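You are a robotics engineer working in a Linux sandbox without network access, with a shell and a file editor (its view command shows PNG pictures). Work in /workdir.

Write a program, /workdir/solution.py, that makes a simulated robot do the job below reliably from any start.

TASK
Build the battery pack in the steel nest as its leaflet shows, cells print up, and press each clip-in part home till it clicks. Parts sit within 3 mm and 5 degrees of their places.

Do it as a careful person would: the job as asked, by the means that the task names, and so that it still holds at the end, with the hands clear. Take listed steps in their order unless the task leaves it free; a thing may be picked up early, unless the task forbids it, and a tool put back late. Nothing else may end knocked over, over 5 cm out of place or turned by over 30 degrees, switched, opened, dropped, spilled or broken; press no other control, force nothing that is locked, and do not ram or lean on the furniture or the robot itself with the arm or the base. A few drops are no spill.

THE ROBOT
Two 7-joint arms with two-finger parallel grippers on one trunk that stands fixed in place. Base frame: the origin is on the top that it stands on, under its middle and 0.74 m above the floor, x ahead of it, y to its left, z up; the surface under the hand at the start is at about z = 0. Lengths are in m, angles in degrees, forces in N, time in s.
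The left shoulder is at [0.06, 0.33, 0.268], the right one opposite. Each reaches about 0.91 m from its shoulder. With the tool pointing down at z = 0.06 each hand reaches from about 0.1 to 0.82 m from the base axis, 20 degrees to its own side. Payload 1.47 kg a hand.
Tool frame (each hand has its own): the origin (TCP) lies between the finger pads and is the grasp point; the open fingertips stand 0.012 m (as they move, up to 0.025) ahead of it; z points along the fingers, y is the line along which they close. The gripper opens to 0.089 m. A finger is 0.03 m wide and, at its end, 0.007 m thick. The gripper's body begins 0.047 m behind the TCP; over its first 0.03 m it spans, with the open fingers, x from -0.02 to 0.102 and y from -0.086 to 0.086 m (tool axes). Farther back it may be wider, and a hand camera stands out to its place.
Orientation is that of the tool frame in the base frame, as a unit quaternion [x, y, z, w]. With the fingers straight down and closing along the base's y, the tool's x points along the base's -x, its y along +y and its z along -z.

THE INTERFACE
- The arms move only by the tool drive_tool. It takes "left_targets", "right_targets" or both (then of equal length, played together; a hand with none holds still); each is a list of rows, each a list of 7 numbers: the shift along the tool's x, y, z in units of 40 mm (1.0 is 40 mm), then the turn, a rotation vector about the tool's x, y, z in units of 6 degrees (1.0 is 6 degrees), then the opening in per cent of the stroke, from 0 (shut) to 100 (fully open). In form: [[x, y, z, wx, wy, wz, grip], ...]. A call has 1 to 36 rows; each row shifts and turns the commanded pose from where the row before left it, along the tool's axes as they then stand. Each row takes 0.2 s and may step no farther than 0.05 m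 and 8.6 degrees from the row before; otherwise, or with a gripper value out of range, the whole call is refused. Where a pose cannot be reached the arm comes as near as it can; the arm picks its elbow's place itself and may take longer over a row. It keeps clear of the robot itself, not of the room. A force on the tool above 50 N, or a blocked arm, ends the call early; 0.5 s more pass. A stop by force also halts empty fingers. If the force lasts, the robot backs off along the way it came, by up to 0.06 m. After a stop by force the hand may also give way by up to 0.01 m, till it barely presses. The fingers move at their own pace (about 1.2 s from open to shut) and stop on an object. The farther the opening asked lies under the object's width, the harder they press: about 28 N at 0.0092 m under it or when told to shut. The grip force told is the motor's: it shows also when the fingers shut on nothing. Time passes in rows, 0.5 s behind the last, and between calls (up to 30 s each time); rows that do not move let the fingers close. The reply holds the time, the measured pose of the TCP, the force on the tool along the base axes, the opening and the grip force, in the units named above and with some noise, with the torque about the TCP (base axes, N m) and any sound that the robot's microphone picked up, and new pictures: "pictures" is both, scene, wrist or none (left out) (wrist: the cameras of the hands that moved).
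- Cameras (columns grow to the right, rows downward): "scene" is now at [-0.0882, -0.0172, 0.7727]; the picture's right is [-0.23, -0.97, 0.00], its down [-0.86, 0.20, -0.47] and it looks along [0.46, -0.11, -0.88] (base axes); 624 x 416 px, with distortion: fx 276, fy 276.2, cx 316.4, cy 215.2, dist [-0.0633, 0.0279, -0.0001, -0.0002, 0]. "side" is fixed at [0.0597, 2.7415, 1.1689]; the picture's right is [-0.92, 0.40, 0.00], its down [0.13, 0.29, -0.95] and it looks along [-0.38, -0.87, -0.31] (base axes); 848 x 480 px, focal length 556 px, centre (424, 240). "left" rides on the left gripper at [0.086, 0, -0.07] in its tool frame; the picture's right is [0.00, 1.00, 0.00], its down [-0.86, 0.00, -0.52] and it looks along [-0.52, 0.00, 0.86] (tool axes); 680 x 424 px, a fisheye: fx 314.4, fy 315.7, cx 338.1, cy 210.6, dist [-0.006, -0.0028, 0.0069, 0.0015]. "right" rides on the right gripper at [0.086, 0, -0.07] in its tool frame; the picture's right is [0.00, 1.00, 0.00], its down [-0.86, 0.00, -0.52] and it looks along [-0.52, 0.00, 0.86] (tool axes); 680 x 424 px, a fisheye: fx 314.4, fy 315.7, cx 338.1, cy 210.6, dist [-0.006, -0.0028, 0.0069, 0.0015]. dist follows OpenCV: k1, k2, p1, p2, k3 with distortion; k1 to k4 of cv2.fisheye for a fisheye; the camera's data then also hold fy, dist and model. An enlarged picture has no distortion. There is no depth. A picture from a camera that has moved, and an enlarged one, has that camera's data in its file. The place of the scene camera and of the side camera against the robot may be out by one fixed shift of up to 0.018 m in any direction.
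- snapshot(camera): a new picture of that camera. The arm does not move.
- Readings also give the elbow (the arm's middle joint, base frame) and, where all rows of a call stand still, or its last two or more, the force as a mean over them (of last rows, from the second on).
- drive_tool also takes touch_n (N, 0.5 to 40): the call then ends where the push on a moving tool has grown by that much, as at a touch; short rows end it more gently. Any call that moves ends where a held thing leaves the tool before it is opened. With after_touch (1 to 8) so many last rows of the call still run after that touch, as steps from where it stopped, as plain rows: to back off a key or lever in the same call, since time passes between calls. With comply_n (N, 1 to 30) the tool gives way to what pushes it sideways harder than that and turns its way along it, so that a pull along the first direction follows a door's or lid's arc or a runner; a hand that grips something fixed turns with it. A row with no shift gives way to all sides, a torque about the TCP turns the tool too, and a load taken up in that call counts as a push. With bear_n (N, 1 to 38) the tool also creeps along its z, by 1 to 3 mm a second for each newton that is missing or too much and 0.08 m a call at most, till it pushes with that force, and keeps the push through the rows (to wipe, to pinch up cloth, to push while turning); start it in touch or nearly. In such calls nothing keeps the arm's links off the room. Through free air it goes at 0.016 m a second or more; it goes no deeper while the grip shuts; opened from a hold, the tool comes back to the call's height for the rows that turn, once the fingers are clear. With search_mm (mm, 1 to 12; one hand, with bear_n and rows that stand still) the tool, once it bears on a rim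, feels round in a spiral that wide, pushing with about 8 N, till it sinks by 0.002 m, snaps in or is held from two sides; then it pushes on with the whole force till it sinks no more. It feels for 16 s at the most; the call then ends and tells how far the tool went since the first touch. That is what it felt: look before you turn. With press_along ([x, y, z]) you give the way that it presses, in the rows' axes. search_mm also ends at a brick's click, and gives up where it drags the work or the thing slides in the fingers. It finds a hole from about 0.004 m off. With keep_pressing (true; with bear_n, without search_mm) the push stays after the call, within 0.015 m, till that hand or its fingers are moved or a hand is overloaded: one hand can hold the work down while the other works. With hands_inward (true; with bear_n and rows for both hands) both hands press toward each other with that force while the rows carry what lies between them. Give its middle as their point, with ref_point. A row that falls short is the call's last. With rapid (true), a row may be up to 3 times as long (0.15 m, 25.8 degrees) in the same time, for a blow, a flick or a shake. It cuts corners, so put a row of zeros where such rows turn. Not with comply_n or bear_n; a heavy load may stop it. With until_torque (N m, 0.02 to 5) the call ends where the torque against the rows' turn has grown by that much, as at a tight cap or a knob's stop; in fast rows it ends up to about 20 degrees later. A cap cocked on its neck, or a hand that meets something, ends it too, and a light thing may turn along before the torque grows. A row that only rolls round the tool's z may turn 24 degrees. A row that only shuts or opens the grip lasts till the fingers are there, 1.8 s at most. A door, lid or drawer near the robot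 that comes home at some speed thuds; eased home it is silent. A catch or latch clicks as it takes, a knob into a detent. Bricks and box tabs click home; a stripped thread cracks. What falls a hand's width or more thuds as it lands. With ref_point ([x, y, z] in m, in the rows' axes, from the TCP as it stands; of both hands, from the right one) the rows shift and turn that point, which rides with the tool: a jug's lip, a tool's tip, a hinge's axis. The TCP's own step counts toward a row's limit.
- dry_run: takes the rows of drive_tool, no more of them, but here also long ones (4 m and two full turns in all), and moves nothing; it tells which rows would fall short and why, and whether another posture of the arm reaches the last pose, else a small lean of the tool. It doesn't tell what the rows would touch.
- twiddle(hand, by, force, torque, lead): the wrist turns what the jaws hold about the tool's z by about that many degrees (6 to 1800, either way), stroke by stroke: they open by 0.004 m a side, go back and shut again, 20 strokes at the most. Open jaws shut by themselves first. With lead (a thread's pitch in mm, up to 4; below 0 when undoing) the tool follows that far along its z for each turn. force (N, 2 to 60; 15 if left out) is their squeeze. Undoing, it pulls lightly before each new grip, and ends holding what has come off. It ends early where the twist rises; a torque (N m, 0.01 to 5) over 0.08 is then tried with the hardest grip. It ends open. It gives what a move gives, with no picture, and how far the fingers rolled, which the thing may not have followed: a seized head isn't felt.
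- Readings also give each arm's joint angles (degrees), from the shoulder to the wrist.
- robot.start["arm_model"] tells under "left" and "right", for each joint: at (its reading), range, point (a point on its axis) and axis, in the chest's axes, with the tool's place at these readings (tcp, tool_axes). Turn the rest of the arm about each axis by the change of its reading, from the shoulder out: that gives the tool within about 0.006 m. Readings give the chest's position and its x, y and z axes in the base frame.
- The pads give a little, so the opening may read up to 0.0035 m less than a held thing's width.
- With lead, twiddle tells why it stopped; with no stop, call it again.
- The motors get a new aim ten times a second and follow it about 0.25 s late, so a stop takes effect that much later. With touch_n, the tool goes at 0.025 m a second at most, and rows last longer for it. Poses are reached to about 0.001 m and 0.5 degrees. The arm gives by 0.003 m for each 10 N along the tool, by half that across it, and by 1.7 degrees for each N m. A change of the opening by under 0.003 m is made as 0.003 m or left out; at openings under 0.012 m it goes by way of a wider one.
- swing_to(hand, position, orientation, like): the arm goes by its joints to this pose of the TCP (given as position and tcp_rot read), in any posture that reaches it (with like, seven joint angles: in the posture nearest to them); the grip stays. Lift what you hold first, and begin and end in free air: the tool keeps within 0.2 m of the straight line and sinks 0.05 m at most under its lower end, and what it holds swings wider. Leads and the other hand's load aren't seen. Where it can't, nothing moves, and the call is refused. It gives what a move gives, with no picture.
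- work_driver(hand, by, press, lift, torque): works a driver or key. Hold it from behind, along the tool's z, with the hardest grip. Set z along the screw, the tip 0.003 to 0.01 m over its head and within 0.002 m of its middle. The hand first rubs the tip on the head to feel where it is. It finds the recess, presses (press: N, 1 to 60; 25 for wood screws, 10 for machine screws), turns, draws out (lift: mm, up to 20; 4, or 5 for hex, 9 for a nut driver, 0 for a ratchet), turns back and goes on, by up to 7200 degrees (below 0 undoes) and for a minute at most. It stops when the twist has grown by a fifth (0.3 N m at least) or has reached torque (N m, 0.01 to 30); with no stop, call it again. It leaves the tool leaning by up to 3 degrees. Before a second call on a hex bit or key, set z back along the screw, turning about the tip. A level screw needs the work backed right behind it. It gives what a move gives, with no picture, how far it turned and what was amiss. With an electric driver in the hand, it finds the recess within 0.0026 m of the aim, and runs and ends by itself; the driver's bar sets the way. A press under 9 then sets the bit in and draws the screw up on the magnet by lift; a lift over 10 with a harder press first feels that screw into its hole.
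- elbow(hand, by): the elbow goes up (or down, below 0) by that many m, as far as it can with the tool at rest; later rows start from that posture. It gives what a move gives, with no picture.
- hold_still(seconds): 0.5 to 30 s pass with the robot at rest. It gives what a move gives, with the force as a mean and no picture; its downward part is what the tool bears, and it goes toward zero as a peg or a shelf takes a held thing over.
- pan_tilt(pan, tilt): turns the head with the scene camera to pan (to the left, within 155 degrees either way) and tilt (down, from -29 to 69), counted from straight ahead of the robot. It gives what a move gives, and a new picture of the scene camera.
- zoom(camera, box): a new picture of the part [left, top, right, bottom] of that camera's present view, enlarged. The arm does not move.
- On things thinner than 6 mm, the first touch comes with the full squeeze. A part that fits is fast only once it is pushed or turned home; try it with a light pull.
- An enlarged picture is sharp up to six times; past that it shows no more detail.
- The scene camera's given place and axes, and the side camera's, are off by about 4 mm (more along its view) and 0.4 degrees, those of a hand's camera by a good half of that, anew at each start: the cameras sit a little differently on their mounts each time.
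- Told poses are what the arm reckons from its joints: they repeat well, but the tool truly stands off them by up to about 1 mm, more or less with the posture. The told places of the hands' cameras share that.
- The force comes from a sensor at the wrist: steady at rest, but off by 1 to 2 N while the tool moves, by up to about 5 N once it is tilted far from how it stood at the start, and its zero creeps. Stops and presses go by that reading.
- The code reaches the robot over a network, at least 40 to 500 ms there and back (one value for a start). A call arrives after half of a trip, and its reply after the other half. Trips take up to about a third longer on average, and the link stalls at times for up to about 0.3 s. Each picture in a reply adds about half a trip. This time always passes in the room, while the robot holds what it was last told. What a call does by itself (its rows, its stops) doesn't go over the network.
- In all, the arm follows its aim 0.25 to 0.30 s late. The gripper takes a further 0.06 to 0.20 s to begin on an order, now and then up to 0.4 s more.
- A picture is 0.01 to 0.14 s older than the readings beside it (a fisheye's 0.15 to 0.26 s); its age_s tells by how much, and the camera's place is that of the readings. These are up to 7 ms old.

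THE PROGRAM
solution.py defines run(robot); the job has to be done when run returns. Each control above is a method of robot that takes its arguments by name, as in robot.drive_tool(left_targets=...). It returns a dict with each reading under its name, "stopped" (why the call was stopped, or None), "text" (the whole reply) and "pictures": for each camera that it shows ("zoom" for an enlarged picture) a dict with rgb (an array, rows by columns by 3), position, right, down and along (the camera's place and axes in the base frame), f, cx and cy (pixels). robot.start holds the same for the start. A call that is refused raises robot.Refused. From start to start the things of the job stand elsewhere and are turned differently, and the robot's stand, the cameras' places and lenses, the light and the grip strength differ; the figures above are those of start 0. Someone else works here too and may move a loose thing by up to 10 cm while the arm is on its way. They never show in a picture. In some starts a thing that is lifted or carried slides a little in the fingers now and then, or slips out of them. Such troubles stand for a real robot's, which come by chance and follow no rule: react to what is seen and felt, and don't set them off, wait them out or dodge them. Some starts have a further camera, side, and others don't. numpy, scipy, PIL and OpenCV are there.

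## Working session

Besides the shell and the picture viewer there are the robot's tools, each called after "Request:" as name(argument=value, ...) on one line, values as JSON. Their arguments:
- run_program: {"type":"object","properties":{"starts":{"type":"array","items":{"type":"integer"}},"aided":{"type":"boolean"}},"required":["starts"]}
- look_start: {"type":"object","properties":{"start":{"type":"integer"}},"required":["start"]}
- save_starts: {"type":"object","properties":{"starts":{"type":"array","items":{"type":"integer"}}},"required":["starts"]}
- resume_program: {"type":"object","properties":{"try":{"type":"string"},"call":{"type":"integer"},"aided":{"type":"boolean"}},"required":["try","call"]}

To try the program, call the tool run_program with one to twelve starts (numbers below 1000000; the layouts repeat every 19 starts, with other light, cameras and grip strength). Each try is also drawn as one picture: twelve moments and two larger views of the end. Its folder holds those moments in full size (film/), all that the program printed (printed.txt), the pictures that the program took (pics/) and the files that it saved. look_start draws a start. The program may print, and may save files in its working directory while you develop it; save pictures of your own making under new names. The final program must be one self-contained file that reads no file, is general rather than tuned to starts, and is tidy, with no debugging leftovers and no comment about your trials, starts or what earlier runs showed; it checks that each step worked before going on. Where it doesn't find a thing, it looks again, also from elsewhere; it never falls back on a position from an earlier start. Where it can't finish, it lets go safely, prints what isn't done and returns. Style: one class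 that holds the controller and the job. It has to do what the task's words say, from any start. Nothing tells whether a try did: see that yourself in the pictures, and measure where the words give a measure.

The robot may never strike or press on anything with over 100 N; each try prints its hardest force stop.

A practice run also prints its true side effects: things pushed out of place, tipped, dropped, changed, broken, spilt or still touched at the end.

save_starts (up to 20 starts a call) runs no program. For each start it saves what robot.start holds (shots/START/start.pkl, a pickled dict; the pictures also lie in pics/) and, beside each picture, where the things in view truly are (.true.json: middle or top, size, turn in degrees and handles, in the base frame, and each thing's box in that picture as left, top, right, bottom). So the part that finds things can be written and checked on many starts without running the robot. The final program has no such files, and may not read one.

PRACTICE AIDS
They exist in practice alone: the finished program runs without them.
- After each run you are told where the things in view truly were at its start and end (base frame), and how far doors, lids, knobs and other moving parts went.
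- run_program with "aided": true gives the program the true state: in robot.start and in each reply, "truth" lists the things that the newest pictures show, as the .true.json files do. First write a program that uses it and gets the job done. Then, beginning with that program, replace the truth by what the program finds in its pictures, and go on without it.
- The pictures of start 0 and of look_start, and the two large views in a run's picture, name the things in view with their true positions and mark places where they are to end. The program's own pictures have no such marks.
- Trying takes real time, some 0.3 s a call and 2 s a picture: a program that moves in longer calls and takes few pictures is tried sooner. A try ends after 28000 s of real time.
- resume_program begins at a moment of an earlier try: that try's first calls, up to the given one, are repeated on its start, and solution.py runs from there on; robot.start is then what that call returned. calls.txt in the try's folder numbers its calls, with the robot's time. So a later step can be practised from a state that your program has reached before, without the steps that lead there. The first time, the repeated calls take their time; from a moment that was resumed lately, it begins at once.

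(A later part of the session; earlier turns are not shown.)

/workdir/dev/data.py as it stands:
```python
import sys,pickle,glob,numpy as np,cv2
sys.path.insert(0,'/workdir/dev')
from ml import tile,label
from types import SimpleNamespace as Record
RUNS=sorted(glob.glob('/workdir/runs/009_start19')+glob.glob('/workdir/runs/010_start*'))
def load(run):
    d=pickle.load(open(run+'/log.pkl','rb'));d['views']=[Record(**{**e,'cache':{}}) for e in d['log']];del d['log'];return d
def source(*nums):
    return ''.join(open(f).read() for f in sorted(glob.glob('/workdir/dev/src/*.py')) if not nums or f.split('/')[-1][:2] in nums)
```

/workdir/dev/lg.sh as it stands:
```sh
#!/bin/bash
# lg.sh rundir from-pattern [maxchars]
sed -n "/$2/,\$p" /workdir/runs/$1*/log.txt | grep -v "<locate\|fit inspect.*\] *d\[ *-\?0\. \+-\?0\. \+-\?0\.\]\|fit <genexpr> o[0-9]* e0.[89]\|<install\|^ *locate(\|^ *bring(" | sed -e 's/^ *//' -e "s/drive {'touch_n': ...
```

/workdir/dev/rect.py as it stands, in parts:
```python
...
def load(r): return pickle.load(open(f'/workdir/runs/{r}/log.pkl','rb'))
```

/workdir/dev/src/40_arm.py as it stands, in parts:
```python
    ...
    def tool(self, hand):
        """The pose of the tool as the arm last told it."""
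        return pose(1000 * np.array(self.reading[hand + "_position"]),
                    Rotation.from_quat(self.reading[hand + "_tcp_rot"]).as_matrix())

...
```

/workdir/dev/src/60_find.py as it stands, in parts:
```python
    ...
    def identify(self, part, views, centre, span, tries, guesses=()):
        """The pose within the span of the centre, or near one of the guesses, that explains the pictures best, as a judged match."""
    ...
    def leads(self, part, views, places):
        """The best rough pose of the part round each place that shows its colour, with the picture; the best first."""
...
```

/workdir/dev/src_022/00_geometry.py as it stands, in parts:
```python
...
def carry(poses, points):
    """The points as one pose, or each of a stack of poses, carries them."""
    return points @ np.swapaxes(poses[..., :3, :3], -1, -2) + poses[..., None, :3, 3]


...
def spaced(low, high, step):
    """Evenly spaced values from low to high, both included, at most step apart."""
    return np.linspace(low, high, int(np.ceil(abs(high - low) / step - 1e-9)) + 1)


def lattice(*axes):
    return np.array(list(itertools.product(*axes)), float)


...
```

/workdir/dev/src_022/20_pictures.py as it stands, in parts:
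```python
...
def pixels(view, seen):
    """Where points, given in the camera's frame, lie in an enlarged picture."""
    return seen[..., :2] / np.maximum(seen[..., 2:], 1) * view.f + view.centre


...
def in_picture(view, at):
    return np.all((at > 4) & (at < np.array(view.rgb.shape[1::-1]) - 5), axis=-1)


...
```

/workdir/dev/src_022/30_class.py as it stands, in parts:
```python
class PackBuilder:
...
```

Request:
run_program(starts=[58,59,62,65,76,78,80,81,83,85,86,87], aided=true)

```text
start 58: the program ran to its end; ended at 1494 s after 905 calls; force stops 0; side effects: none; picture: runs/031_start58/film.png
truly, at the start (base frame, m): pack chassis middle [0.217, 0.191, 0.023], turned -117.0 degrees; pack cell middle [0.143, -0.141, 0.005], turned -84.0 degrees; spacer pad middle [0.384, -0.214, 0.018], turned -84.0 degrees; pack cell middle [0.299, -0.241, 0.013], turned -90.0 degrees; protection board middle [0.447, -0.24, 0.021], turned -90.0 degrees; tab bridge middle [0.245, -0.277, 0.013], turned -71.0 degrees; terminal block middle [0.388, -0.368, 0.012], turned -90.0 degrees; fuse middle [0.346, -0.305, 0.011], turned 43.0 degrees; pack cover middle [0.451, 0.055, 0.023], turned 80.0 degrees; terminal cap middle [0.5, -0.35, 0.01], turned 121.0 degrees; pack kit board middle [0.335, -0.08, 0.008], turned -90.0 degrees; new anvil middle [0.365, 0.25, 0.019], turned -90.0 degrees; assembly nest middle [0.27, -0.08, 0.018], turned -90.0 degrees; anvil holder middle [0.365, 0.25, 0.005], turned -90.0 degrees; pack leaflet middle [0.648, -0.05, 0.133], turned -88.0 degrees; stop bar middle [0.293, 0.4, 0.096], turned -90.0 degrees
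truly, at the end (base frame, m): pack chassis middle [0.271, -0.079, 0.038], turned -90.0 degrees; pack cell middle [0.271, -0.054, 0.051], turned -90.0 degrees; spacer pad middle [0.271, -0.051, 0.043], turned -90.0 degrees; pack cell middle [0.271, -0.054, 0.036], turned -90.0 degrees; protection board middle [0.271, -0.127, 0.039], turned -90.0 degrees; tab bridge middle [0.271, -0.102, 0.043], turned -90.0 degrees; terminal block middle [0.271, -0.135, 0.053], turned 90.0 degrees; fuse middle [0.271, -0.118, 0.047], turned 90.0 degrees; pack cover middle [0.271, -0.079, 0.046], turned -90.0 degrees; terminal cap middle [0.271, -0.135, 0.068], turned 91.0 degrees; folded work t-shirt middle [0.124, -0.829, 0.029], turned -89.0 degrees; work t-shirt middle [0.134, -0.544, 0.046], its own corners (two of the hem, then the upper outer ends) [[0.092, -0.641, 0.002], [0.11, -0.61, 0.002], [0.174, -0.641, 0.031], [0.16, -0.639, 0.004]], the middle of its top edge [0.156, -0.485, 0.079], 12% lying open; folded work t-shirt middle [0.141, -0.824, 0.009], turned -91.0 degrees; stop bar middle [0.293, 0.4, 0.096], turned -90.0 degrees; upper die shoe middle [0.287, 0.4, 0.073], turned -90.0 degrees; knurled nut middle [0.242, 0.4, 0.055], turned -90.0 degrees
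The pack is built.
calls 905 real 2271s home 10

start 59: the program ran to its end; ended at 1374 s after 884 calls; force stops 0; side effects: none; picture: runs/031_start59/film.png
truly, at the start (base frame, m): pack chassis middle [0.239, 0.192, 0.023], turned 119.0 degrees; pack cell middle [0.111, -0.16, 0.005], turned 85.0 degrees; spacer pad middle [0.452, -0.081, 0.01], turned 10.0 degrees; pack cell middle [0.299, -0.241, 0.013], turned -90.0 degrees; protection board middle [0.447, -0.24, 0.021], turned -90.0 degrees; tab bridge middle [0.246, -0.348, 0.013], turned -129.0 degrees; terminal block middle [0.48, -0.329, 0.014], turned -4.0 degrees; fuse middle [0.203, -0.11, 0.011], turned 167.0 degrees; pack cover middle [0.451, 0.104, 0.023], turned -90.0 degrees; terminal cap middle [0.44, -0.33, 0.014], turned -90.0 degrees; new anvil middle [0.365, 0.25, 0.019], turned -90.0 degrees; anvil holder middle [0.365, 0.25, 0.005], turned -90.0 degrees; pack kit board middle [0.335, -0.08, 0.008], turned -90.0 degrees; assembly nest middle [0.27, -0.08, 0.018], turned -90.0 degrees; stop bar middle [0.293, 0.4, 0.096], turned -90.0 degrees; pack leaflet middle [0.646, -0.163, 0.133], turned -92.0 degrees
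truly, at the end (base frame, m): pack chassis middle [0.271, -0.079, 0.038], turned -90.0 degrees; pack cell middle [0.271, -0.054, 0.051], turned -90.0 degrees; spacer pad middle [0.272, -0.051, 0.043], turned -90.0 degrees; pack cell middle [0.272, -0.054, 0.036], turned -90.0 degrees; protection board middle [0.271, -0.127, 0.039], turned -90.0 degrees; tab bridge middle [0.271, -0.101, 0.043], turned -90.0 degrees; terminal block middle [0.271, -0.135, 0.053], turned 90.0 degrees; fuse middle [0.271, -0.118, 0.047], turned 90.0 degrees; pack cover middle [0.271, -0.079, 0.046], turned -90.0 degrees; terminal cap middle [0.271, -0.135, 0.068], turned -91.0 degrees; folded work t-shirt middle [0.124, -0.829, 0.029], turned -89.0 degrees; work t-shirt middle [0.134, -0.544, 0.046], its own corners (two of the hem, then the upper outer ends) [[0.092, -0.641, 0.002], [0.11, -0.61, 0.002], [0.174, -0.641, 0.031], [0.16, -0.639, 0.004]], the middle of its top edge [0.156, -0.485, 0.079], 12% lying open; folded work t-shirt middle [0.141, -0.824, 0.009], turned -91.0 degrees; stop bar middle [0.293, 0.4, 0.096], turned -90.0 degrees; upper die shoe middle [0.287, 0.4, 0.073], turned -90.0 degrees; knurled nut middle [0.242, 0.4, 0.055], turned -90.0 degrees
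The pack is built.
calls 884 real 2041s home 10

start 62: the program ran to its end; ended at 1702 s after 919 calls; force stops 0; side effects: none; picture: runs/031_start62/film.png
truly, at the start (base frame, m): pack chassis middle [0.207, -0.088, 0.023], turned 46.0 degrees; pack cell middle [0.171, -0.458, 0.011], turned -168.0 degrees; spacer pad middle [0.404, -0.217, 0.01], turned 93.0 degrees; pack cell middle [0.299, -0.441, 0.013], turned -90.0 degrees; protection board middle [0.447, -0.44, 0.021], turned -90.0 degrees; tab bridge middle [0.073, -0.489, 0.005], turned 173.0 degrees; terminal block middle [0.371, -0.565, 0.012], turned -90.0 degrees; fuse middle [0.304, -0.547, 0.011], turned -96.0 degrees; pack cover middle [0.385, -0.071, 0.023], turned -23.0 degrees; terminal cap middle [0.496, -0.526, 0.01], turned 152.0 degrees; new anvil middle [0.365, 0.05, 0.019], turned -90.0 degrees; anvil holder middle [0.365, 0.05, 0.005], turned -90.0 degrees; stop bar middle [0.293, 0.2, 0.096], turned -90.0 degrees; work t-shirt middle [0.134, -0.744, 0.046], its own corners (two of the hem, then the upper outer ends) [[0.092, -0.841, 0.002], [0.11, -0.81, 0.002], [0.174, -0.841, 0.031], [0.16, -0.839, 0.004]], the middle of its top edge [0.156, -0.685, 0.079], 12% lying open; upper die shoe middle [0.287, 0.2, 0.073], turned -90.0 degrees; knurled nut middle [0.242, 0.2, 0.055], turned -90.0 degrees
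truly, at the end (base frame, m): pack chassis middle [0.271, -0.279, 0.038], turned -90.0 degrees; pack cell middle [0.271, -0.255, 0.051], turned -90.0 degrees; spacer pad middle [0.271, -0.252, 0.043], turned 90.0 degrees; pack cell middle [0.271, -0.254, 0.036], turned -90.0 degrees; protection board middle [0.271, -0.327, 0.039], turned -90.0 degrees; terminal block middle [0.271, -0.335, 0.053], turned -91.0 degrees; fuse middle [0.271, -0.318, 0.047], turned -90.0 degrees; pack cover middle [0.271, -0.279, 0.046], turned -90.0 degrees; terminal cap middle [0.271, -0.335, 0.068], turned -90.0 degrees; work t-shirt middle [0.134, -0.744, 0.046], its own corners (two of the hem, then the upper outer ends) [[0.092, -0.841, 0.002], [0.11, -0.81, 0.002], [0.174, -0.841, 0.031], [0.16, -0.839, 0.004]], the middle of its top edge [0.156, -0.685, 0.079], 12% lying open; folded work t-shirt middle [0.124, -1.029, 0.029], turned -89.0 degrees; folded work t-shirt middle [0.141, -1.024, 0.009], turned -91.0 degrees
The pack is built.
calls 919 real 2316s home 10

start 65: the program ran to its end; ended at 1168 s after 696 calls; force stops 0; side effects: none; picture: runs/031_start65/film.png
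truly, at the start (base frame, m): pack chassis middle [0.279, 0.216, 0.022], turned 118.0 degrees; pack cell middle [0.02, -0.196, 0.005], turned -86.0 degrees; spacer pad middle [0.403, -0.12, 0.01], turned 152.0 degrees; pack cell middle [0.299, -0.241, 0.013], turned -90.0 degrees; protection board middle [0.447, -0.24, 0.021], turned -90.0 degrees; tab bridge middle [0.094, -0.121, 0.005], turned 172.0 degrees; terminal block middle [0.331, -0.349, 0.014], turned -134.0 degrees; fuse middle [0.385, -0.359, 0.011], turned -105.0 degrees; pack cover middle [0.419, 0.088, 0.023], turned -114.0 degrees; terminal cap middle [0.427, -0.308, 0.014], turned -54.0 degrees; pack kit board middle [0.335, -0.08, 0.008], turned -90.0 degrees; pack leaflet middle [0.618, -0.178, 0.133], turned -88.0 degrees; assembly nest middle [0.27, -0.08, 0.018], turned -90.0 degrees; new anvil middle [0.365, 0.25, 0.019], turned -90.0 degrees; anvil holder middle [0.365, 0.25, 0.005], turned -90.0 degrees; die leaflet middle [0.604, 0.4, 0.133], turned -90.0 degrees
truly, at the end (base frame, m): pack chassis middle [0.272, -0.079, 0.038], turned -90.0 degrees; spacer pad middle [0.272, -0.051, 0.043], turned 90.0 degrees; pack cell middle [0.272, -0.053, 0.051], turned -90.0 degrees; protection board middle [0.272, -0.127, 0.039], turned -90.0 degrees; terminal block middle [0.272, -0.135, 0.053], turned -90.0 degrees; fuse middle [0.272, -0.117, 0.047], turned 90.0 degrees; pack cover middle [0.272, -0.079, 0.046], turned -90.0 degrees; terminal cap middle [0.272, -0.135, 0.068], turned -90.0 degrees; folded work t-shirt middle [0.124, -0.829, 0.029], turned -89.0 degrees; work t-shirt middle [0.134, -0.544, 0.046], its own corners (two of the hem, then the upper outer ends) [[0.092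, -0.641, 0.002], [0.11, -0.61, 0.002], [0.174, -0.641, 0.031], [0.16, -0.639, 0.004]], the middle of its top edge [0.156, -0.485, 0.079], 12% lying open; folded work t-shirt middle [0.141, -0.824, 0.009], turned -91.0 degrees; stop bar middle [0.293, 0.4, 0.096], turned -90.0 degrees; upper die shoe middle [0.287, 0.4, 0.073], turned -90.0 degrees; burnt anvil middle [0.385, 0.52, 0.014], turned -90.0 degrees; keeper plate middle [0.259, 0.4, 0.044], turned -90.0 degrees
The pack is built.
calls 696 real 1775s home 10

start 76: the program ran to its end; ended at 1376 s after 749 calls; force stops 0; side effects: none; picture: runs/031_start76/film.png
truly, at the start (base frame, m): pack chassis middle [0.26, 0.115, 0.023], turned -90.0 degrees; pack cell middle [0.242, -0.384, 0.009], turned -169.0 degrees; spacer pad middle [0.379, -0.159, 0.01], turned -165.0 degrees; pack cell middle [0.299, -0.241, 0.013], turned -90.0 degrees; protection board middle [0.447, -0.24, 0.021], turned -90.0 degrees; tab bridge middle [0.127, -0.209, 0.005], turned 111.0 degrees; terminal block middle [0.324, -0.327, 0.014], turned 154.0 degrees; fuse middle [0.411, -0.355, 0.011], turned -96.0 degrees; pack cover middle [0.437, 0.092, 0.023], turned 149.0 degrees; terminal cap middle [0.447, -0.315, 0.014], turned 17.0 degrees; pack leaflet middle [0.643, -0.128, 0.133], turned -86.0 degrees; pack kit board middle [0.335, -0.08, 0.008], turned -90.0 degrees; assembly nest middle [0.27, -0.08, 0.018], turned -90.0 degrees; new anvil middle [0.365, 0.25, 0.019], turned -90.0 degrees; anvil holder middle [0.365, 0.25, 0.005], turned -90.0 degrees; stop bar middle [0.293, 0.4, 0.096], turned -90.0 degrees
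truly, at the end (base frame, m): pack chassis middle [0.271, -0.079, 0.038], turned -90.0 degrees; pack cell middle [0.271, -0.054, 0.036], turned -90.0 degrees; spacer pad middle [0.272, -0.051, 0.043], turned -90.0 degrees; pack cell middle [0.272, -0.054, 0.051], turned -90.0 degrees; protection board middle [0.271, -0.127, 0.039], turned -90.0 degrees; tab bridge middle [0.271, -0.101, 0.043], turned -90.0 degrees; terminal block middle [0.271, -0.135, 0.053], turned -90.0 degrees; fuse middle [0.271, -0.118, 0.047], turned 90.0 degrees; pack cover middle [0.271, -0.079, 0.046], turned -90.0 degrees; terminal cap middle [0.271, -0.135, 0.068], turned 90.0 degrees; folded work t-shirt middle [0.124, -0.829, 0.029], turned -89.0 degrees; work t-shirt middle [0.134, -0.544, 0.046], its own corners (two of the hem, then the upper outer ends) [[0.092, -0.641, 0.002], [0.11, -0.61, 0.002], [0.174, -0.641, 0.031], [0.16, -0.639, 0.004]], the middle of its top edge [0.156, -0.485, 0.079], 12% lying open; folded work t-shirt middle [0.141, -0.824, 0.009], turned -91.0 degrees; stop bar middle [0.293, 0.4, 0.096], turned -90.0 degrees; upper die shoe middle [0.287, 0.4, 0.073], turned -90.0 degrees; knurled nut middle [0.242, 0.4, 0.055], turned -90.0 degrees
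The pack is built.
calls 749 real 2034s home 10

start 78: the program ran to its end; ended at 921 s after 548 calls; force stops 0; side effects: none; picture: runs/031_start78/film.png
truly, at the start (base frame, m): pack chassis middle [0.239, 0.192, 0.023], turned 119.0 degrees; pack cell middle [0.111, -0.16, 0.005], turned 85.0 degrees; spacer pad middle [0.452, -0.081, 0.01], turned 10.0 degrees; pack cell middle [0.299, -0.241, 0.013], turned -90.0 degrees; protection board middle [0.447, -0.24, 0.021], turned -90.0 degrees; tab bridge middle [0.246, -0.348, 0.013], turned -129.0 degrees; terminal block middle [0.48, -0.329, 0.014], turned -4.0 degrees; fuse middle [0.203, -0.11, 0.011], turned 167.0 degrees; pack cover middle [0.451, 0.104, 0.023], turned -90.0 degrees; terminal cap middle [0.44, -0.33, 0.014], turned -90.0 degrees; pack kit board middle [0.335, -0.08, 0.008], turned -90.0 degrees; assembly nest middle [0.27, -0.08, 0.018], turned -90.0 degrees; new anvil middle [0.365, 0.25, 0.019], turned -90.0 degrees; anvil holder middle [0.365, 0.25, 0.005], turned -90.0 degrees; pack leaflet middle [0.646, -0.163, 0.133], turned -92.0 degrees; stop bar middle [0.293, 0.4, 0.096], turned -90.0 degrees
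truly, at the end (base frame, m): pack chassis middle [0.271, -0.08, 0.038], turned -90.0 degrees; pack cell middle [0.271, -0.055, 0.051], turned -90.0 degrees; spacer pad middle [0.271, -0.052, 0.043], turned -90.0 degrees; pack cell middle [0.271, -0.055, 0.036], turned -90.0 degrees; protection board middle [0.271, -0.128, 0.039], turned -90.0 degrees; tab bridge middle [0.352, -0.114, 0.013], turned -1.0 degrees; terminal block middle [0.48, -0.329, 0.014], turned -4.0 degrees; fuse middle [0.203, -0.11, 0.011], turned 167.0 degrees; pack cover middle [0.451, 0.104, 0.023], turned -90.0 degrees; terminal cap middle [0.44, -0.33, 0.014], turned -90.0 degrees; folded work t-shirt middle [0.124, -0.829, 0.029], turned -89.0 degrees; work t-shirt middle [0.134, -0.544, 0.046], its own corners (two of the hem, then the upper outer ends) [[0.092, -0.641, 0.002], [0.11, -0.61, 0.002], [0.174, -0.641, 0.031], [0.16, -0.639, 0.004]], the middle of its top edge [0.156, -0.485, 0.079], 12% lying open; folded work t-shirt middle [0.141, -0.824, 0.009], turned -91.0 degrees; stop bar middle [0.293, 0.4, 0.096], turned -90.0 degrees; upper die shoe middle [0.287, 0.4, 0.073], turned -90.0 degrees; knurled nut middle [0.242, 0.4, 0.055], turned -90.0 degrees
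Not done: tab bridge, terminal block, fuse, cover, terminal cap
calls 548 real 1400s home 5

start 80: the program ran to its end; ended at 1757 s after 1109 calls; force stops 0; side effects: none; picture: runs/031_start80/film.png
truly, at the start (base frame, m): pack chassis middle [0.176, 0.112, 0.022], turned -46.0 degrees; pack cell middle [0.159, -0.115, 0.01], turned 160.0 degrees; spacer pad middle [0.448, -0.074, 0.01], turned -79.0 degrees; pack cell middle [0.299, -0.241, 0.013], turned -90.0 degrees; protection board middle [0.447, -0.24, 0.021], turned -90.0 degrees; tab bridge middle [0.224, -0.244, 0.013], turned -141.0 degrees; terminal block middle [0.367, -0.33, 0.025], turned -90.0 degrees; fuse middle [0.496, -0.322, 0.003], turned 86.0 degrees; pack cover middle [0.382, 0.068, 0.023], turned 165.0 degrees; terminal cap middle [0.419, -0.337, 0.014], turned 25.0 degrees; new anvil middle [0.365, 0.25, 0.019], turned -90.0 degrees; pack leaflet middle [0.628, -0.154, 0.133], turned -89.0 degrees; anvil holder middle [0.365, 0.25, 0.005], turned -90.0 degrees; pack kit board middle [0.335, -0.08, 0.008], turned -90.0 degrees; assembly nest middle [0.27, -0.08, 0.018], turned -90.0 degrees; stop bar middle [0.293, 0.4, 0.096], turned -90.0 degrees
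truly, at the end (base frame, m): pack chassis middle [0.206, -0.115, 0.031], turned -91.0 degrees; pack cell middle [0.202, -0.09, 0.043], turned -91.0 degrees; spacer pad middle [0.204, -0.087, 0.036], turned -91.0 degrees; pack cell middle [0.207, -0.09, 0.029], turned -91.0 degrees; protection board middle [0.205, -0.163, 0.032], turned -91.0 degrees; tab bridge middle [0.204, -0.137, 0.036], turned -92.0 degrees; terminal block middle [0.215, -0.234, 0.014], turned 0.0 degrees; fuse middle [0.295, -0.329, 0.017], turned -90.0 degrees; pack cover middle [0.382, 0.068, 0.023], turned 165.0 degrees; terminal cap middle [0.419, -0.337, 0.014], turned 25.0 degrees; folded work t-shirt middle [0.124, -0.829, 0.029], turned -89.0 degrees; work t-shirt middle [0.134, -0.544, 0.046], its own corners (two of the hem, then the upper outer ends) [[0.092, -0.641, 0.002], [0.11, -0.61, 0.002], [0.173, -0.641, 0.031], [0.16, -0.639, 0.004]], the middle of its top edge [0.156, -0.485, 0.079], 12% lying open; folded work t-shirt middle [0.141, -0.824, 0.009], turned -91.0 degrees; stop bar middle [0.293, 0.4, 0.096], turned -90.0 degrees; upper die shoe middle [0.287, 0.4, 0.073], turned -90.0 degrees; knurled nut middle [0.242, 0.4, 0.055], turned -90.0 degrees
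Not done: fuse, cover, terminal cap
calls 1109 real 2419s home 7

start 81: the program ran to its end; ended at 1445 s after 774 calls; force stops 0; side effects: none; picture: runs/031_start81/film.png
truly, at the start (base frame, m): pack chassis middle [0.207, -0.088, 0.023], turned 46.0 degrees; pack cell middle [0.17, -0.458, 0.011], turned -169.0 degrees; spacer pad middle [0.404, -0.217, 0.01], turned 93.0 degrees; pack cell middle [0.299, -0.441, 0.013], turned -90.0 degrees; protection board middle [0.447, -0.44, 0.021], turned -90.0 degrees; tab bridge middle [0.073, -0.489, 0.005], turned 173.0 degrees; terminal block middle [0.371, -0.565, 0.012], turned -90.0 degrees; fuse middle [0.304, -0.547, 0.011], turned -96.0 degrees; pack cover middle [0.385, -0.071, 0.023], turned -23.0 degrees; terminal cap middle [0.495, -0.526, 0.01], turned 152.0 degrees; work t-shirt middle [0.134, -0.744, 0.046], its own corners (two of the hem, then the upper outer ends) [[0.092, -0.841, 0.002], [0.11, -0.81, 0.002], [0.173, -0.841, 0.031], [0.16, -0.839, 0.004]], the middle of its top edge [0.156, -0.685, 0.079], 12% lying open; new anvil middle [0.365, 0.05, 0.019], turned -90.0 degrees; anvil holder middle [0.365, 0.05, 0.005], turned -90.0 degrees; stop bar middle [0.293, 0.2, 0.096], turned -90.0 degrees; upper die shoe middle [0.287, 0.2, 0.073], turned -90.0 degrees; pack leaflet middle [0.62, -0.25, 0.133], turned -89.0 degrees
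truly, at the end (base frame, m): pack chassis middle [0.271, -0.28, 0.038], turned -90.0 degrees; pack cell middle [0.271, -0.254, 0.051], turned -90.0 degrees; spacer pad middle [0.272, -0.252, 0.043], turned 90.0 degrees; pack cell middle [0.271, -0.255, 0.036], turned -89.0 degrees; protection board middle [0.272, -0.328, 0.039], turned -90.0 degrees; terminal block middle [0.272, -0.336, 0.053], turned -90.0 degrees; fuse middle [0.272, -0.319, 0.047], turned 90.0 degrees; pack cover middle [0.271, -0.28, 0.046], turned -90.0 degrees; terminal cap middle [0.272, -0.336, 0.068], turned 90.0 degrees; work t-shirt middle [0.134, -0.744, 0.046], its own corners (two of the hem, then the upper outer ends) [[0.092, -0.841, 0.002], [0.11, -0.81, 0.002], [0.173, -0.841, 0.031], [0.16, -0.839, 0.004]], the middle of its top edge [0.156, -0.685, 0.079], 12% lying open; folded work t-shirt middle [0.124, -1.029, 0.029], turned -89.0 degrees; folded work t-shirt middle [0.141, -1.024, 0.009], turned -91.0 degrees
The pack is built.
calls 774 real 1970s home 10

start 83: the program ran to its end; ended at 1414 s after 792 calls; force stops 0; side effects: none; picture: runs/031_start83/film.png
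truly, at the start (base frame, m): pack chassis middle [0.2, 0.113, 0.023], turned -112.0 degrees; pack cell middle [0.136, -0.211, 0.005], turned 169.0 degrees; spacer pad middle [0.365, -0.196, 0.016], turned -53.0 degrees; pack cell middle [0.299, -0.241, 0.013], turned -90.0 degrees; protection board middle [0.447, -0.24, 0.021], turned -90.0 degrees; tab bridge middle [0.195, -0.313, 0.013], turned 178.0 degrees; terminal block middle [0.462, -0.367, 0.012], turned -90.0 degrees; fuse middle [0.319, -0.336, 0.011], turned 68.0 degrees; pack cover middle [0.45, 0.033, 0.023], turned -72.0 degrees; terminal cap middle [0.494, -0.319, 0.01], turned -152.0 degrees; pack kit board middle [0.335, -0.08, 0.008], turned -90.0 degrees; assembly nest middle [0.27, -0.08, 0.018], turned -90.0 degrees; new anvil middle [0.365, 0.25, 0.019], turned -90.0 degrees; anvil holder middle [0.365, 0.25, 0.005], turned -90.0 degrees; pack leaflet middle [0.645, -0.127, 0.133], turned -87.0 degrees; stop bar middle [0.293, 0.4, 0.096], turned -90.0 degrees
truly, at the end (base frame, m): pack chassis middle [0.271, -0.079, 0.038], turned -90.0 degrees; pack cell middle [0.271, -0.053, 0.051], turned -90.0 degrees; spacer pad middle [0.272, -0.05, 0.043], turned -90.0 degrees; pack cell middle [0.271, -0.053, 0.036], turned -90.0 degrees; protection board middle [0.272, -0.127, 0.039], turned -90.0 degrees; tab bridge middle [0.271, -0.101, 0.043], turned -90.0 degrees; terminal block middle [0.272, -0.135, 0.053], turned -90.0 degrees; fuse middle [0.272, -0.118, 0.047], turned 90.0 degrees; pack cover middle [0.271, -0.079, 0.046], turned -90.0 degrees; terminal cap middle [0.272, -0.135, 0.068], turned 90.0 degrees; folded work t-shirt middle [0.124, -0.829, 0.029], turned -89.0 degrees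; work t-shirt middle [0.134, -0.544, 0.046], its own corners (two of the hem, then the upper outer ends) [[0.092, -0.641, 0.002], [0.11, -0.61, 0.002], [0.174, -0.641, 0.031], [0.16, -0.639, 0.004]], the middle of its top edge [0.156, -0.485, 0.079], 12% lying open; folded work t-shirt middle [0.141, -0.824, 0.009], turned -91.0 degrees; stop bar middle [0.293, 0.4, 0.096], turned -90.0 degrees; upper die shoe middle [0.287, 0.4, 0.073], turned -90.0 degrees; knurled nut middle [0.242, 0.4, 0.055], turned -90.0 degrees
The pack is built.
calls 792 real 1983s home 10

start 85: the program ran to its end; ended at 1541 s after 947 calls; force stops 0; side effects: none; picture: runs/031_start85/film.png
truly, at the start (base frame, m): pack chassis middle [0.26, -0.136, 0.023], turned -74.0 degrees; pack cell middle [0.046, -0.575, 0.005], turned -12.0 degrees; spacer pad middle [0.362, -0.578, 0.016], turned 1.0 degrees; pack cell middle [0.299, -0.541, 0.013], turned -90.0 degrees; protection board middle [0.447, -0.54, 0.021], turned -90.0 degrees; tab bridge middle [0.031, -0.445, 0.005], turned -16.0 degrees; terminal block middle [0.394, -0.674, 0.006], turned 171.0 degrees; fuse middle [0.338, -0.651, 0.011], turned 6.0 degrees; pack cover middle [0.443, -0.365, 0.023], turned -120.0 degrees; terminal cap middle [0.473, -0.69, 0.006], turned -84.0 degrees; new anvil middle [0.365, -0.05, 0.019], turned -90.0 degrees; work t-shirt middle [0.134, -0.844, 0.046], its own corners (two of the hem, then the upper outer ends) [[0.092, -0.941, 0.002], [0.11, -0.91, 0.002], [0.174, -0.941, 0.031], [0.16, -0.939, 0.004]], the middle of its top edge [0.156, -0.785, 0.079], 12% lying open; die leaflet middle [0.604, 0.1, 0.133], turned -90.0 degrees; stop bar middle [0.293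, 0.1, 0.096], turned -90.0 degrees; anvil holder middle [0.365, -0.05, 0.005], turned -90.0 degrees; upper die shoe middle [0.287, 0.1, 0.073], turned -90.0 degrees
truly, at the end (base frame, m): pack chassis middle [0.271, -0.38, 0.038], turned -90.0 degrees; spacer pad middle [0.272, -0.352, 0.043], turned 90.0 degrees; pack cell middle [0.272, -0.355, 0.036], turned -90.0 degrees; protection board middle [0.272, -0.428, 0.039], turned -90.0 degrees; terminal block middle [0.272, -0.436, 0.053], turned -90.0 degrees; pack cover middle [0.271, -0.38, 0.046], turned -90.0 degrees; terminal cap middle [0.272, -0.436, 0.068], turned 90.0 degrees; work t-shirt middle [0.134, -0.844, 0.046], its own corners (two of the hem, then the upper outer ends) [[0.092, -0.941, 0.002], [0.11, -0.91, 0.002], [0.174, -0.941, 0.031], [0.16, -0.939, 0.004]], the middle of its top edge [0.156, -0.785, 0.079], 12% lying open
The pack is built.
calls 947 real 2142s home 10

start 86: the program ran to its end; ended at 1742 s after 1102 calls; force stops 0; side effects: none; picture: runs/031_start86/film.png
truly, at the start (base frame, m): pack chassis middle [0.384, 0.18, 0.023], turned -170.0 degrees; pack cell middle [0.048, -0.168, 0.005], turned 33.0 degrees; spacer pad middle [0.46, -0.107, 0.01], turned 63.0 degrees; pack cell middle [0.299, -0.241, 0.013], turned -90.0 degrees; protection board middle [0.447, -0.24, 0.021], turned -90.0 degrees; tab bridge middle [0.168, -0.186, 0.005], turned -85.0 degrees; terminal block middle [0.422, -0.369, 0.01], turned -90.0 degrees; fuse middle [0.173, -0.068, 0.003], turned 167.0 degrees; pack cover middle [0.415, 0.031, 0.023], turned -55.0 degrees; terminal cap middle [0.484, -0.309, 0.014], turned -173.0 degrees; pack kit board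 middle [0.335, -0.08, 0.008], turned -90.0 degrees; assembly nest middle [0.27, -0.08, 0.018], turned -90.0 degrees; pack leaflet middle [0.645, -0.049, 0.133], turned -94.0 degrees; new anvil middle [0.365, 0.25, 0.019], turned -90.0 degrees; anvil holder middle [0.365, 0.25, 0.005], turned -90.0 degrees; stop bar middle [0.293, 0.4, 0.096], turned -90.0 degrees
truly, at the end (base frame, m): pack chassis middle [0.271, -0.079, 0.038], turned -90.0 degrees; pack cell middle [0.271, -0.055, 0.051], turned -90.0 degrees; spacer pad middle [0.271, -0.051, 0.043], turned 90.0 degrees; pack cell middle [0.271, -0.054, 0.036], turned -90.0 degrees; protection board middle [0.271, -0.127, 0.039], turned -90.0 degrees; tab bridge middle [0.271, -0.101, 0.043], turned -90.0 degrees; terminal block middle [0.271, -0.135, 0.053], turned 90.0 degrees; fuse middle [0.271, -0.118, 0.047], turned 90.0 degrees; pack cover middle [0.271, -0.079, 0.046], turned -90.0 degrees; terminal cap middle [0.271, -0.135, 0.068], turned -90.0 degrees; folded work t-shirt middle [0.124, -0.829, 0.029], turned -89.0 degrees; work t-shirt middle [0.134, -0.544, 0.046], its own corners (two of the hem, then the upper outer ends) [[0.092, -0.641, 0.002], [0.11, -0.61, 0.002], [0.174, -0.641, 0.031], [0.16, -0.639, 0.004]], the middle of its top edge [0.156, -0.485, 0.079], 12% lying open; folded work t-shirt middle [0.141, -0.824, 0.009], turned -91.0 degrees; stop bar middle [0.293, 0.4, 0.096], turned -90.0 degrees; upper die shoe middle [0.287, 0.4, 0.073], turned -90.0 degrees; knurled nut middle [0.242, 0.4, 0.055], turned -90.0 degrees
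The pack is built.
calls 1102 real 2398s home 10

start 87: the program ran to its end; ended at 1517 s after 836 calls; force stops 0; side effects: none; picture: runs/031_start87/film.png
truly, at the start (base frame, m): pack chassis middle [0.175, 0.036, 0.022], turned 12.0 degrees; pack cell middle [0.213, -0.339, 0.013], turned 85.0 degrees; spacer pad middle [0.416, -0.087, 0.01], turned -168.0 degrees; pack cell middle [0.301, -0.276, 0.013], turned 40.0 degrees; protection board middle [0.447, -0.29, 0.021], turned -90.0 degrees; tab bridge middle [0.129, -0.225, 0.005], turned 174.0 degrees; terminal block middle [0.367, -0.38, 0.025], turned -90.0 degrees; fuse middle [0.493, -0.391, 0.007], turned -25.0 degrees; pack cover middle [0.369, 0.094, 0.023], turned 83.0 degrees; terminal cap middle [0.457, -0.416, 0.011], turned 34.0 degrees; new anvil middle [0.365, 0.2, 0.019], turned -90.0 degrees; anvil holder middle [0.365, 0.2, 0.005], turned -90.0 degrees; pack leaflet middle [0.657, -0.123, 0.133], turned -86.0 degrees; pack kit board middle [0.335, -0.13, 0.008], turned -90.0 degrees; assembly nest middle [0.27, -0.13, 0.018], turned -90.0 degrees; stop bar middle [0.293, 0.35, 0.096], turned -90.0 degrees
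truly, at the end (base frame, m): pack chassis middle [0.271, -0.129, 0.038], turned -90.0 degrees; pack cell middle [0.272, -0.104, 0.051], turned -90.0 degrees; spacer pad middle [0.271, -0.101, 0.043], turned -90.0 degrees; pack cell middle [0.272, -0.104, 0.036], turned -90.0 degrees; protection board middle [0.271, -0.177, 0.039], turned -90.0 degrees; tab bridge middle [0.271, -0.151, 0.043], turned -90.0 degrees; terminal block middle [0.271, -0.185, 0.053], turned -90.0 degrees; fuse middle [0.271, -0.168, 0.047], turned 89.0 degrees; pack cover middle [0.271, -0.129, 0.046], turned -90.0 degrees; terminal cap middle [0.271, -0.185, 0.068], turned -90.0 degrees; work t-shirt middle [0.134, -0.594, 0.046], its own corners (two of the hem, then the upper outer ends) [[0.092, -0.691, 0.002], [0.11, -0.66, 0.002], [0.173, -0.691, 0.031], [0.16, -0.689, 0.004]], the middle of its top edge [0.156, -0.535, 0.079], 12% lying open; folded work t-shirt middle [0.124, -0.879, 0.029], turned -89.0 degrees; folded work t-shirt middle [0.141, -0.874, 0.009], turned -91.0 degrees
The pack is built.
calls 836 real 2070s home 10
```

```bash
cd /workdir/dev; ./lg.sh 031_start78 "^install(tab" 30000 | grep -v "^fit\|^#[0-9]* drive {} p\|^pick(" | cut -c1-130 | head -70
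```

```text
install(tab bridge) @322 t901
identify o041 e0.83 c1.00 ev0.88 st1 [279.8 -24.4 6.4]r[-3.7 -90.5 -3.3] mk1.0
best_plan(tab bridge) -> right SEAT cost6.2 w28.0 lean55/35 tip[9.1 0. 14.2]
#340 t2.5 p[248.8 -325.2 34.4] F[0.4 0.2 0.4] gap34.3 g0 TOUCH 
feel(right) -> 2.15
<measure_load -> True [0.4 -0.2 39.8]r[-171.1 0.3 54.4]
<measure_load -> True [-1.1 -0.1 41.2]r[-173.1 0.1 48.4]
<measure_load -> True [4.4 0.4 38.8]r[-172.2 -0. 51.6]
<measure_load -> True [8.3 0.3 37.5]r[-158. -0. 86.1]
<bring -> False
put_away() @363 t1021
<measure_load -> True [-0.9 -0.1 43.4]r[-174.2 -0.3 45.1]
<measure_load -> False [-0.9 -0.1 43.4]r[-174.2 -0.3 45.1]
<bring -> False
spot(tab bridge) -> False [54.1 36.4 43.7]r[-121. 120.9 13.1]
identify o052 e0.35 c0.85 ev0.09 st4 [54.1 51.9 27.6]r[68.4 72.3 -77.] mk-0.0
identify o053 e0.31 c0.82 ev0.02 st6 [53.4 35. 42.5]r[-117.9 117.9 17.4] mk-0.0
survey([tab bridge]) @395 t1097
spot(tab bridge) -> False [-74.6 8.9 47.9]r[169.2 1.6 -16.5]
<survey -> [tab bridge]
identify o054 e0.37 c0.90 ev0.13 st5 [-81.2 7.4 46.8]r[-0.4 -175.7 -3.1] mk-0.0
identify o055 e0.39 c0.88 ev0.13 st7 [-76.1 12. 35.4]r[0.2 -129.4 0.3] mk-0.0
survey([tab bridge]) @432 t1176
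spot(tab bridge) -> False [67.5 13.1 41.6]r[121.8 18.8 116.2]
<survey -> [tab bridge]
identify o056 e0.44 c0.77 ev0.23 st5 [69.4 6.2 30.5]r[-150.3 0.1 -98.8] mk-0.0
identify o057 e0.31 c0.93 ev0.02 st2 [83.3 4.7 35.5]r[-1.3 169.1 -1.5] mk-0.0
survey([tab bridge]) @468 t1246
spot(tab bridge) -> False [32.7 29.7 26.9]r[-90. 85.3 52.]
<survey -> [tab bridge]
identify o058 e0.52 c0.99 ev0.35 st1 [19.7 44. 36.4]r[111.4 113.3 -15.2] mk-0.0
identify o059 e0.52 c0.64 ev0.31 st4 [46.8 21.4 26.1]r[-82.1 -82.8 -60.] mk-0.0
identify o060 e0.31 c0.88 ev0.02 st5 [34.4 30.7 25.5]r[-92. 90.6 50.6] mk-0.0
survey([tab bridge]) @508 t1322
spot(tab bridge) -> False [-353.3 249.3 19.]r[120.9 -120.3 20.5]
<survey -> [tab bridge]
identify o061 e0.31 c0.99 ev0.01 st1 [-363.8 238.4 3.4]r[-70. -78.9 -83.2] mk-0.0
identify o062 e0.42 c0.87 ev0.20 st6 [-361.9 238.4 1.7]r[-79.4 79.1 62.2] mk-0.0
park(right) -> True
```

```bash
cd /workdir/dev; ./lg.sh 031_start78 "^install(tab" 30000 | sed -n 4,32p | cut -c1-170; python mj.py 031_start78 43 45 47 49 50 51; cat mj.py
```

```text
pick(tab bridge) @331 t927
#332 drive {} p[281.7 -327. 106.8] F[0.2 0.1 0.3] gap34.3 g0 
fit pick o042 e0.79 c1.00 ev0.81 st1 [279.7 -24.3 6.2]r[-3.7 -90.1 -3.6] d[0.1 0.1 1.1]
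#340 t2.5 p[248.8 -325.2 34.4] F[0.4 0.2 0.4] gap34.3 g0 TOUCH 
feel(right) -> 2.15
#342 drive {} p[247.8 -326.9 35.2] F[0.7 0.2 0.1] gap28.0 g16 
fit <genexpr> o043 e0.62 c0.90 ev0.53 st1 [279. -24.1 37.]r[-3.6 -90.5 -3.3] d[0.3 0.8 0.2]
<measure_load -> True [0.4 -0.2 39.8]r[-171.1 0.3 54.4]
fit sight o044 e0.81 c0.81 ev1.54 st1 [-0.7 1. 16.2]r[-0. 0.1 0.1] d[1. 0.7 1.2]
fit <genexpr> o045 e0.53 c0.36 ev0.36 st7 [21.1 0.1 56.2]r[-0.7 -1. -0.1] d[-0.1 2.1 -0.7]
<measure_load -> True [-1.1 -0.1 41.2]r[-173.1 0.1 48.4]
fit sight o046 e0.82 c0.80 ev1.67 st1 [-0.8 1.3 16.]r[0. 0.1 0.2] d[1.3 0.8 1.]
fit <genexpr> o047 e0.68 c0.66 ev0.61 st4 [23.9 0.4 54.8]r[-0. -1.7 -0.] d[-0. -1.2 -1.8]
<measure_load -> True [4.4 0.4 38.8]r[-172.2 -0. 51.6]
fit sight o048 e0.79 c0.80 ev1.60 st2 [-1.1 1. 16.3]r[-0. 0.2 0.1] d[1. 1.1 1.3]
fit <genexpr> o049 e0.68 c0.42 ev0.58 st1 [23. -0.6 57.]r[-0. 0. -0.2] d[-0.1 -0.8 0.1]
<measure_load -> True [8.3 0.3 37.5]r[-158. -0. 86.1]
<bring -> False
put_away() @363 t1021
fit <genexpr> o050 e0.54 c0.92 ev0.26 st2 [-16.9 128.3 15.5]r[87.5 -50.7 93.2] d[-0.6 -0.4 -0.]
<measure_load -> True [-0.9 -0.1 43.4]r[-174.2 -0.3 45.1]
#369 drive {} p[387.1 -98.7 100.5] F[0.2 0.5 -0.2] gap23.1 g0 stopped in row 12 (right hand): the held thing left the tool; the commanded pose is now the measured one 
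fit <genexpr> o051 e0.04 c0.95 ev-0.30 st4 [59.1 117.8 11.8]r[0.9 0.3 150.] d[-0.3 -0.5 1.7]
<measure_load -> False [-0.9 -0.1 43.4]r[-174.2 -0.3 45.1]
<bring -> False
spot(tab bridge) -> False [54.1 36.4 43.7]r[-121. 120.9 13.1]
identify o052 e0.35 c0.85 ev0.09 st4 [54.1 51.9 27.6]r[68.4 72.3 -77.] mk-0.0
identify o053 e0.31 c0.82 ev0.02 st6 [53.4 35. 42.5]r[-117.9 117.9 17.4] mk-0.0
survey([tab bridge]) @395 t1097
import sys,glob,cv2,numpy as np
# mj.py run n1 n2 ... -> dev/a.png
run=glob.glob(f'/workdir/runs/{sys.argv[1]}*')[0];rows=[[]];W=1500
for n in sys.argv[2:]:
    f=glob.glob(f'{run}/o{int(n):03d}_*')[0];im=cv2.imread(f);cv2.putText(im,f.split('/')[-1][:-4],(3,14),0,0.5,(0,0,255),1)
    im=np.pad(im,((0,400-im.shape[0]),(0,2),(0,0)))[:,:W]
    if sum(i.shape[1] for i in rows[-1])+im.shape[1]>W: rows.append([])
    rows[-1].append(im)
rows=[np.hstack(r) for r in rows];w=max(r.shape[1] for r in rows)
cv2.imwrite('/workdir/dev/a.png',np.vstack([np.pad(r,((0,0),(0,w-r.shape[1]),(0,0))) for r in rows]))
```

View /workdir/dev/a.png

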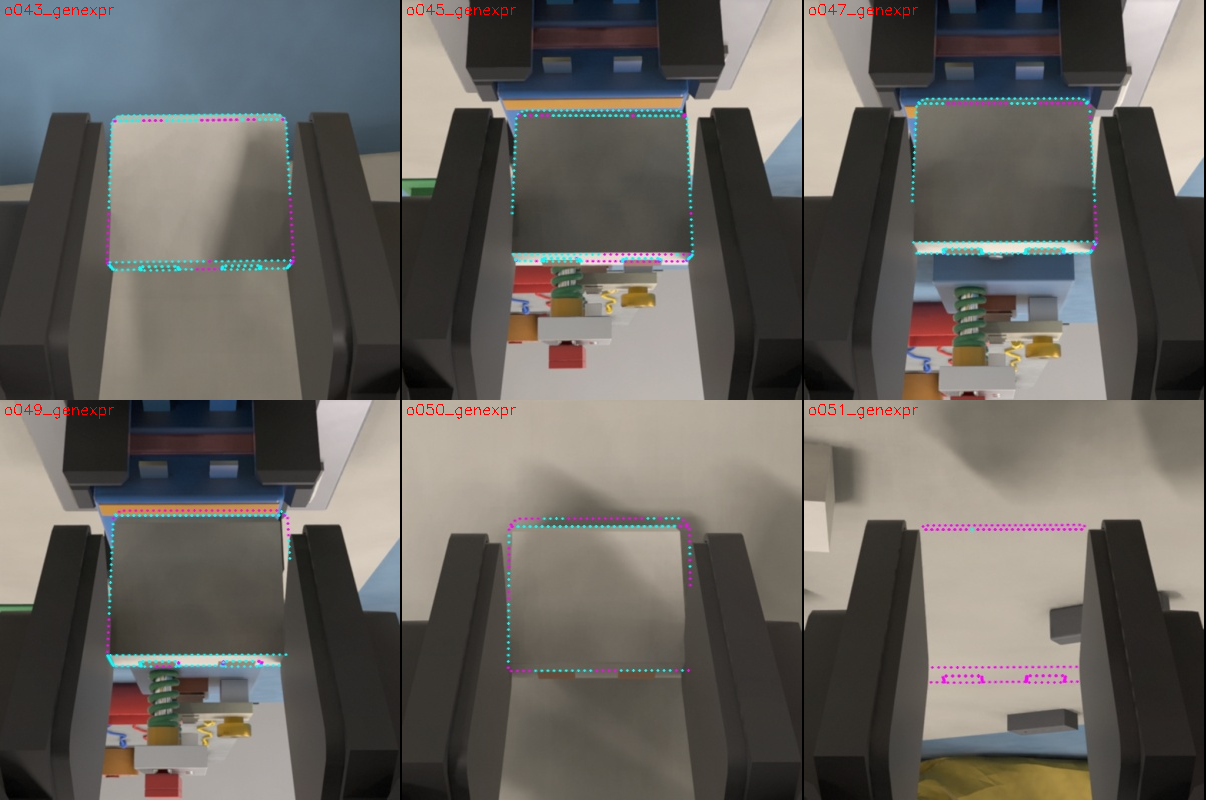

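```bash
cd /workdir/dev; cat > rp.py <<'E'
from p1 import *
import glob
np.set_printoptions(precision=1)
def openrun(run,k):
    run=glob.glob(f'/workdir/runs/{run}*')[0]
    b=PackBuilder(Record(start=pickle.load(open(f'{run}/start.pkl','rb'))))
    state,_=pickle.load(open(f'{run}/state{k}.pkl','rb'));vars(b).update(state)
    V=dict(pickle.load(open(f,'rb')) for f in sorted(glob.glob(f'{run}/v*.pkl')))
    return b,V,pickle.load(open(f'{run}/truth.pkl','rb'))
def rv(T): return f"{T[:3,3]}r{Rotation.from_matrix(T[:3,:3]).as_rotvec(degrees=True)}"
E
cat > q1.py <<'E'
from rp import *
b,V,T=openrun('031_start78',5)
for c,t in T['tab bridge']:
    if c in V and 330<c<400:
        print(c,carry(inv(V[c].tool),1000*np.array([t['middle']]))[0],{k:v for k,v in t.items() if k not in('name','box','size')},V[c].tool[:3,3])
print([c for c in V if c>370])
p=b.parts[5];p.pose=None
c0=[c for c in V if c>372][0]
true=np.array([352,-114,13.]);print(carry(inv(b.nest),true[None]))
last=np.array([387,-98.7,13])
for views,places in (([V[c0]],last*[1,1,0]+lattice(*[spaced(-148, 148, 74)] * 2, [13])),([V[c] for c in V if 395<c<=422][:6],carry(b.nest, lattice(spaced(-330, 330, 74), spaced(-270, 215, 74), [5])))):
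    L=b.leads(p,views,places)
    print([(k,carry(inv(b.nest),l[0][None])[0].round()) for k,l in enumerate(L) if k<8 or norm((l[0]-true)[:2])<15])
    for v in views:
        if in_picture(v,pixels(v,carry(inv(v.camera),true[None])))[0]:
            m=b.identify(p,[v],true,10,4);print(m.edges,m.colour,m.merit,rv(inv(b.nest)@m.pose))
cv2.imwrite('a.png',V[c0].rgb[...,::-1])
E
python q1.py
```

```text
Traceback (most recent call last):
  File "/workdir/dev/q1.py", line 5, in <module>
    print(c,carry(inv(V[c].tool),1000*np.array([t['middle']]))[0],{k:v for k,v in t.items() if k not in('name','box','size')},V[c].tool[:3,3])
                                                ~^^^^^^^^^^
KeyError: 'middle'
```

View /workdir/dev/a.png

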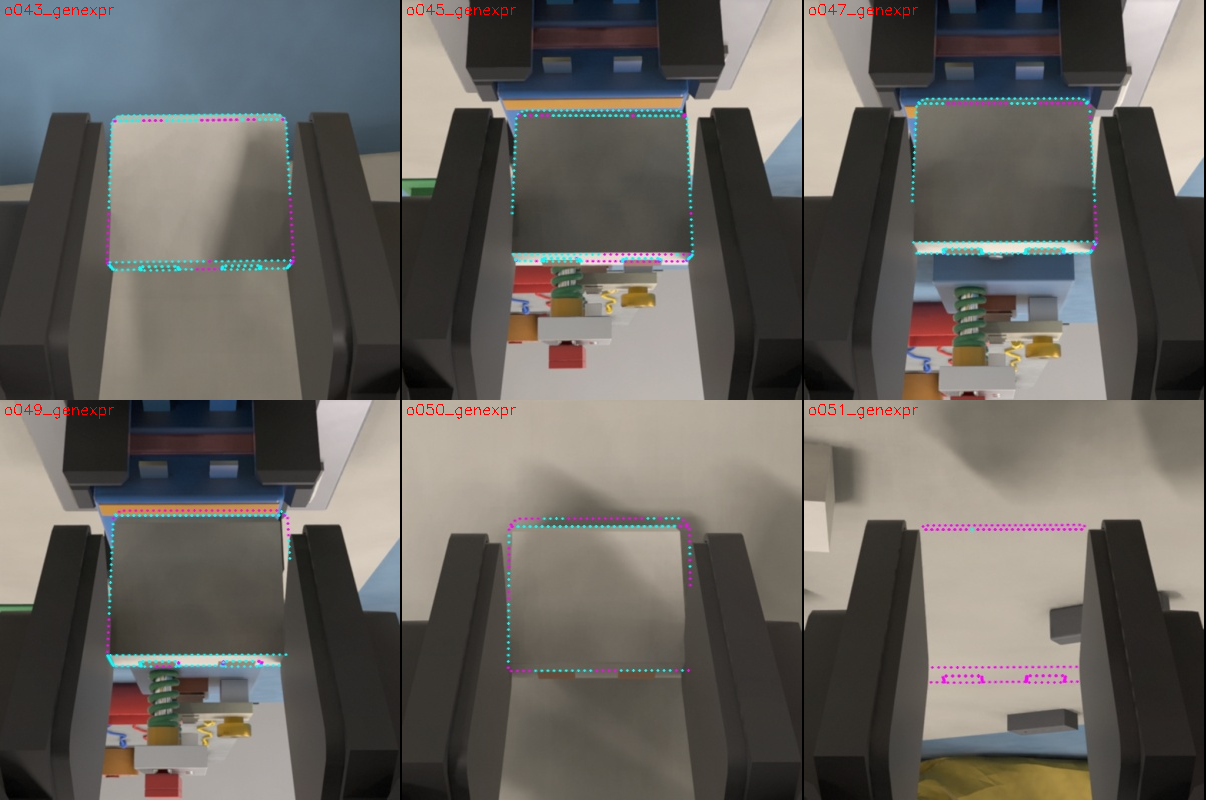

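```bash
cd /workdir/dev; python -c "
from rp import *
b,V,T=openrun('031_start78',5);print(T['tab bridge'][-1])"
```

```text
(548, {'name': 'tab bridge', 'centre': [0.352, -0.114, 0.013], 'size': [0.01, 0.028, 0.023], 'yaw': -1.0, 'tilt': 90, 'foot_top_z': [0.008, 0.018]})
```

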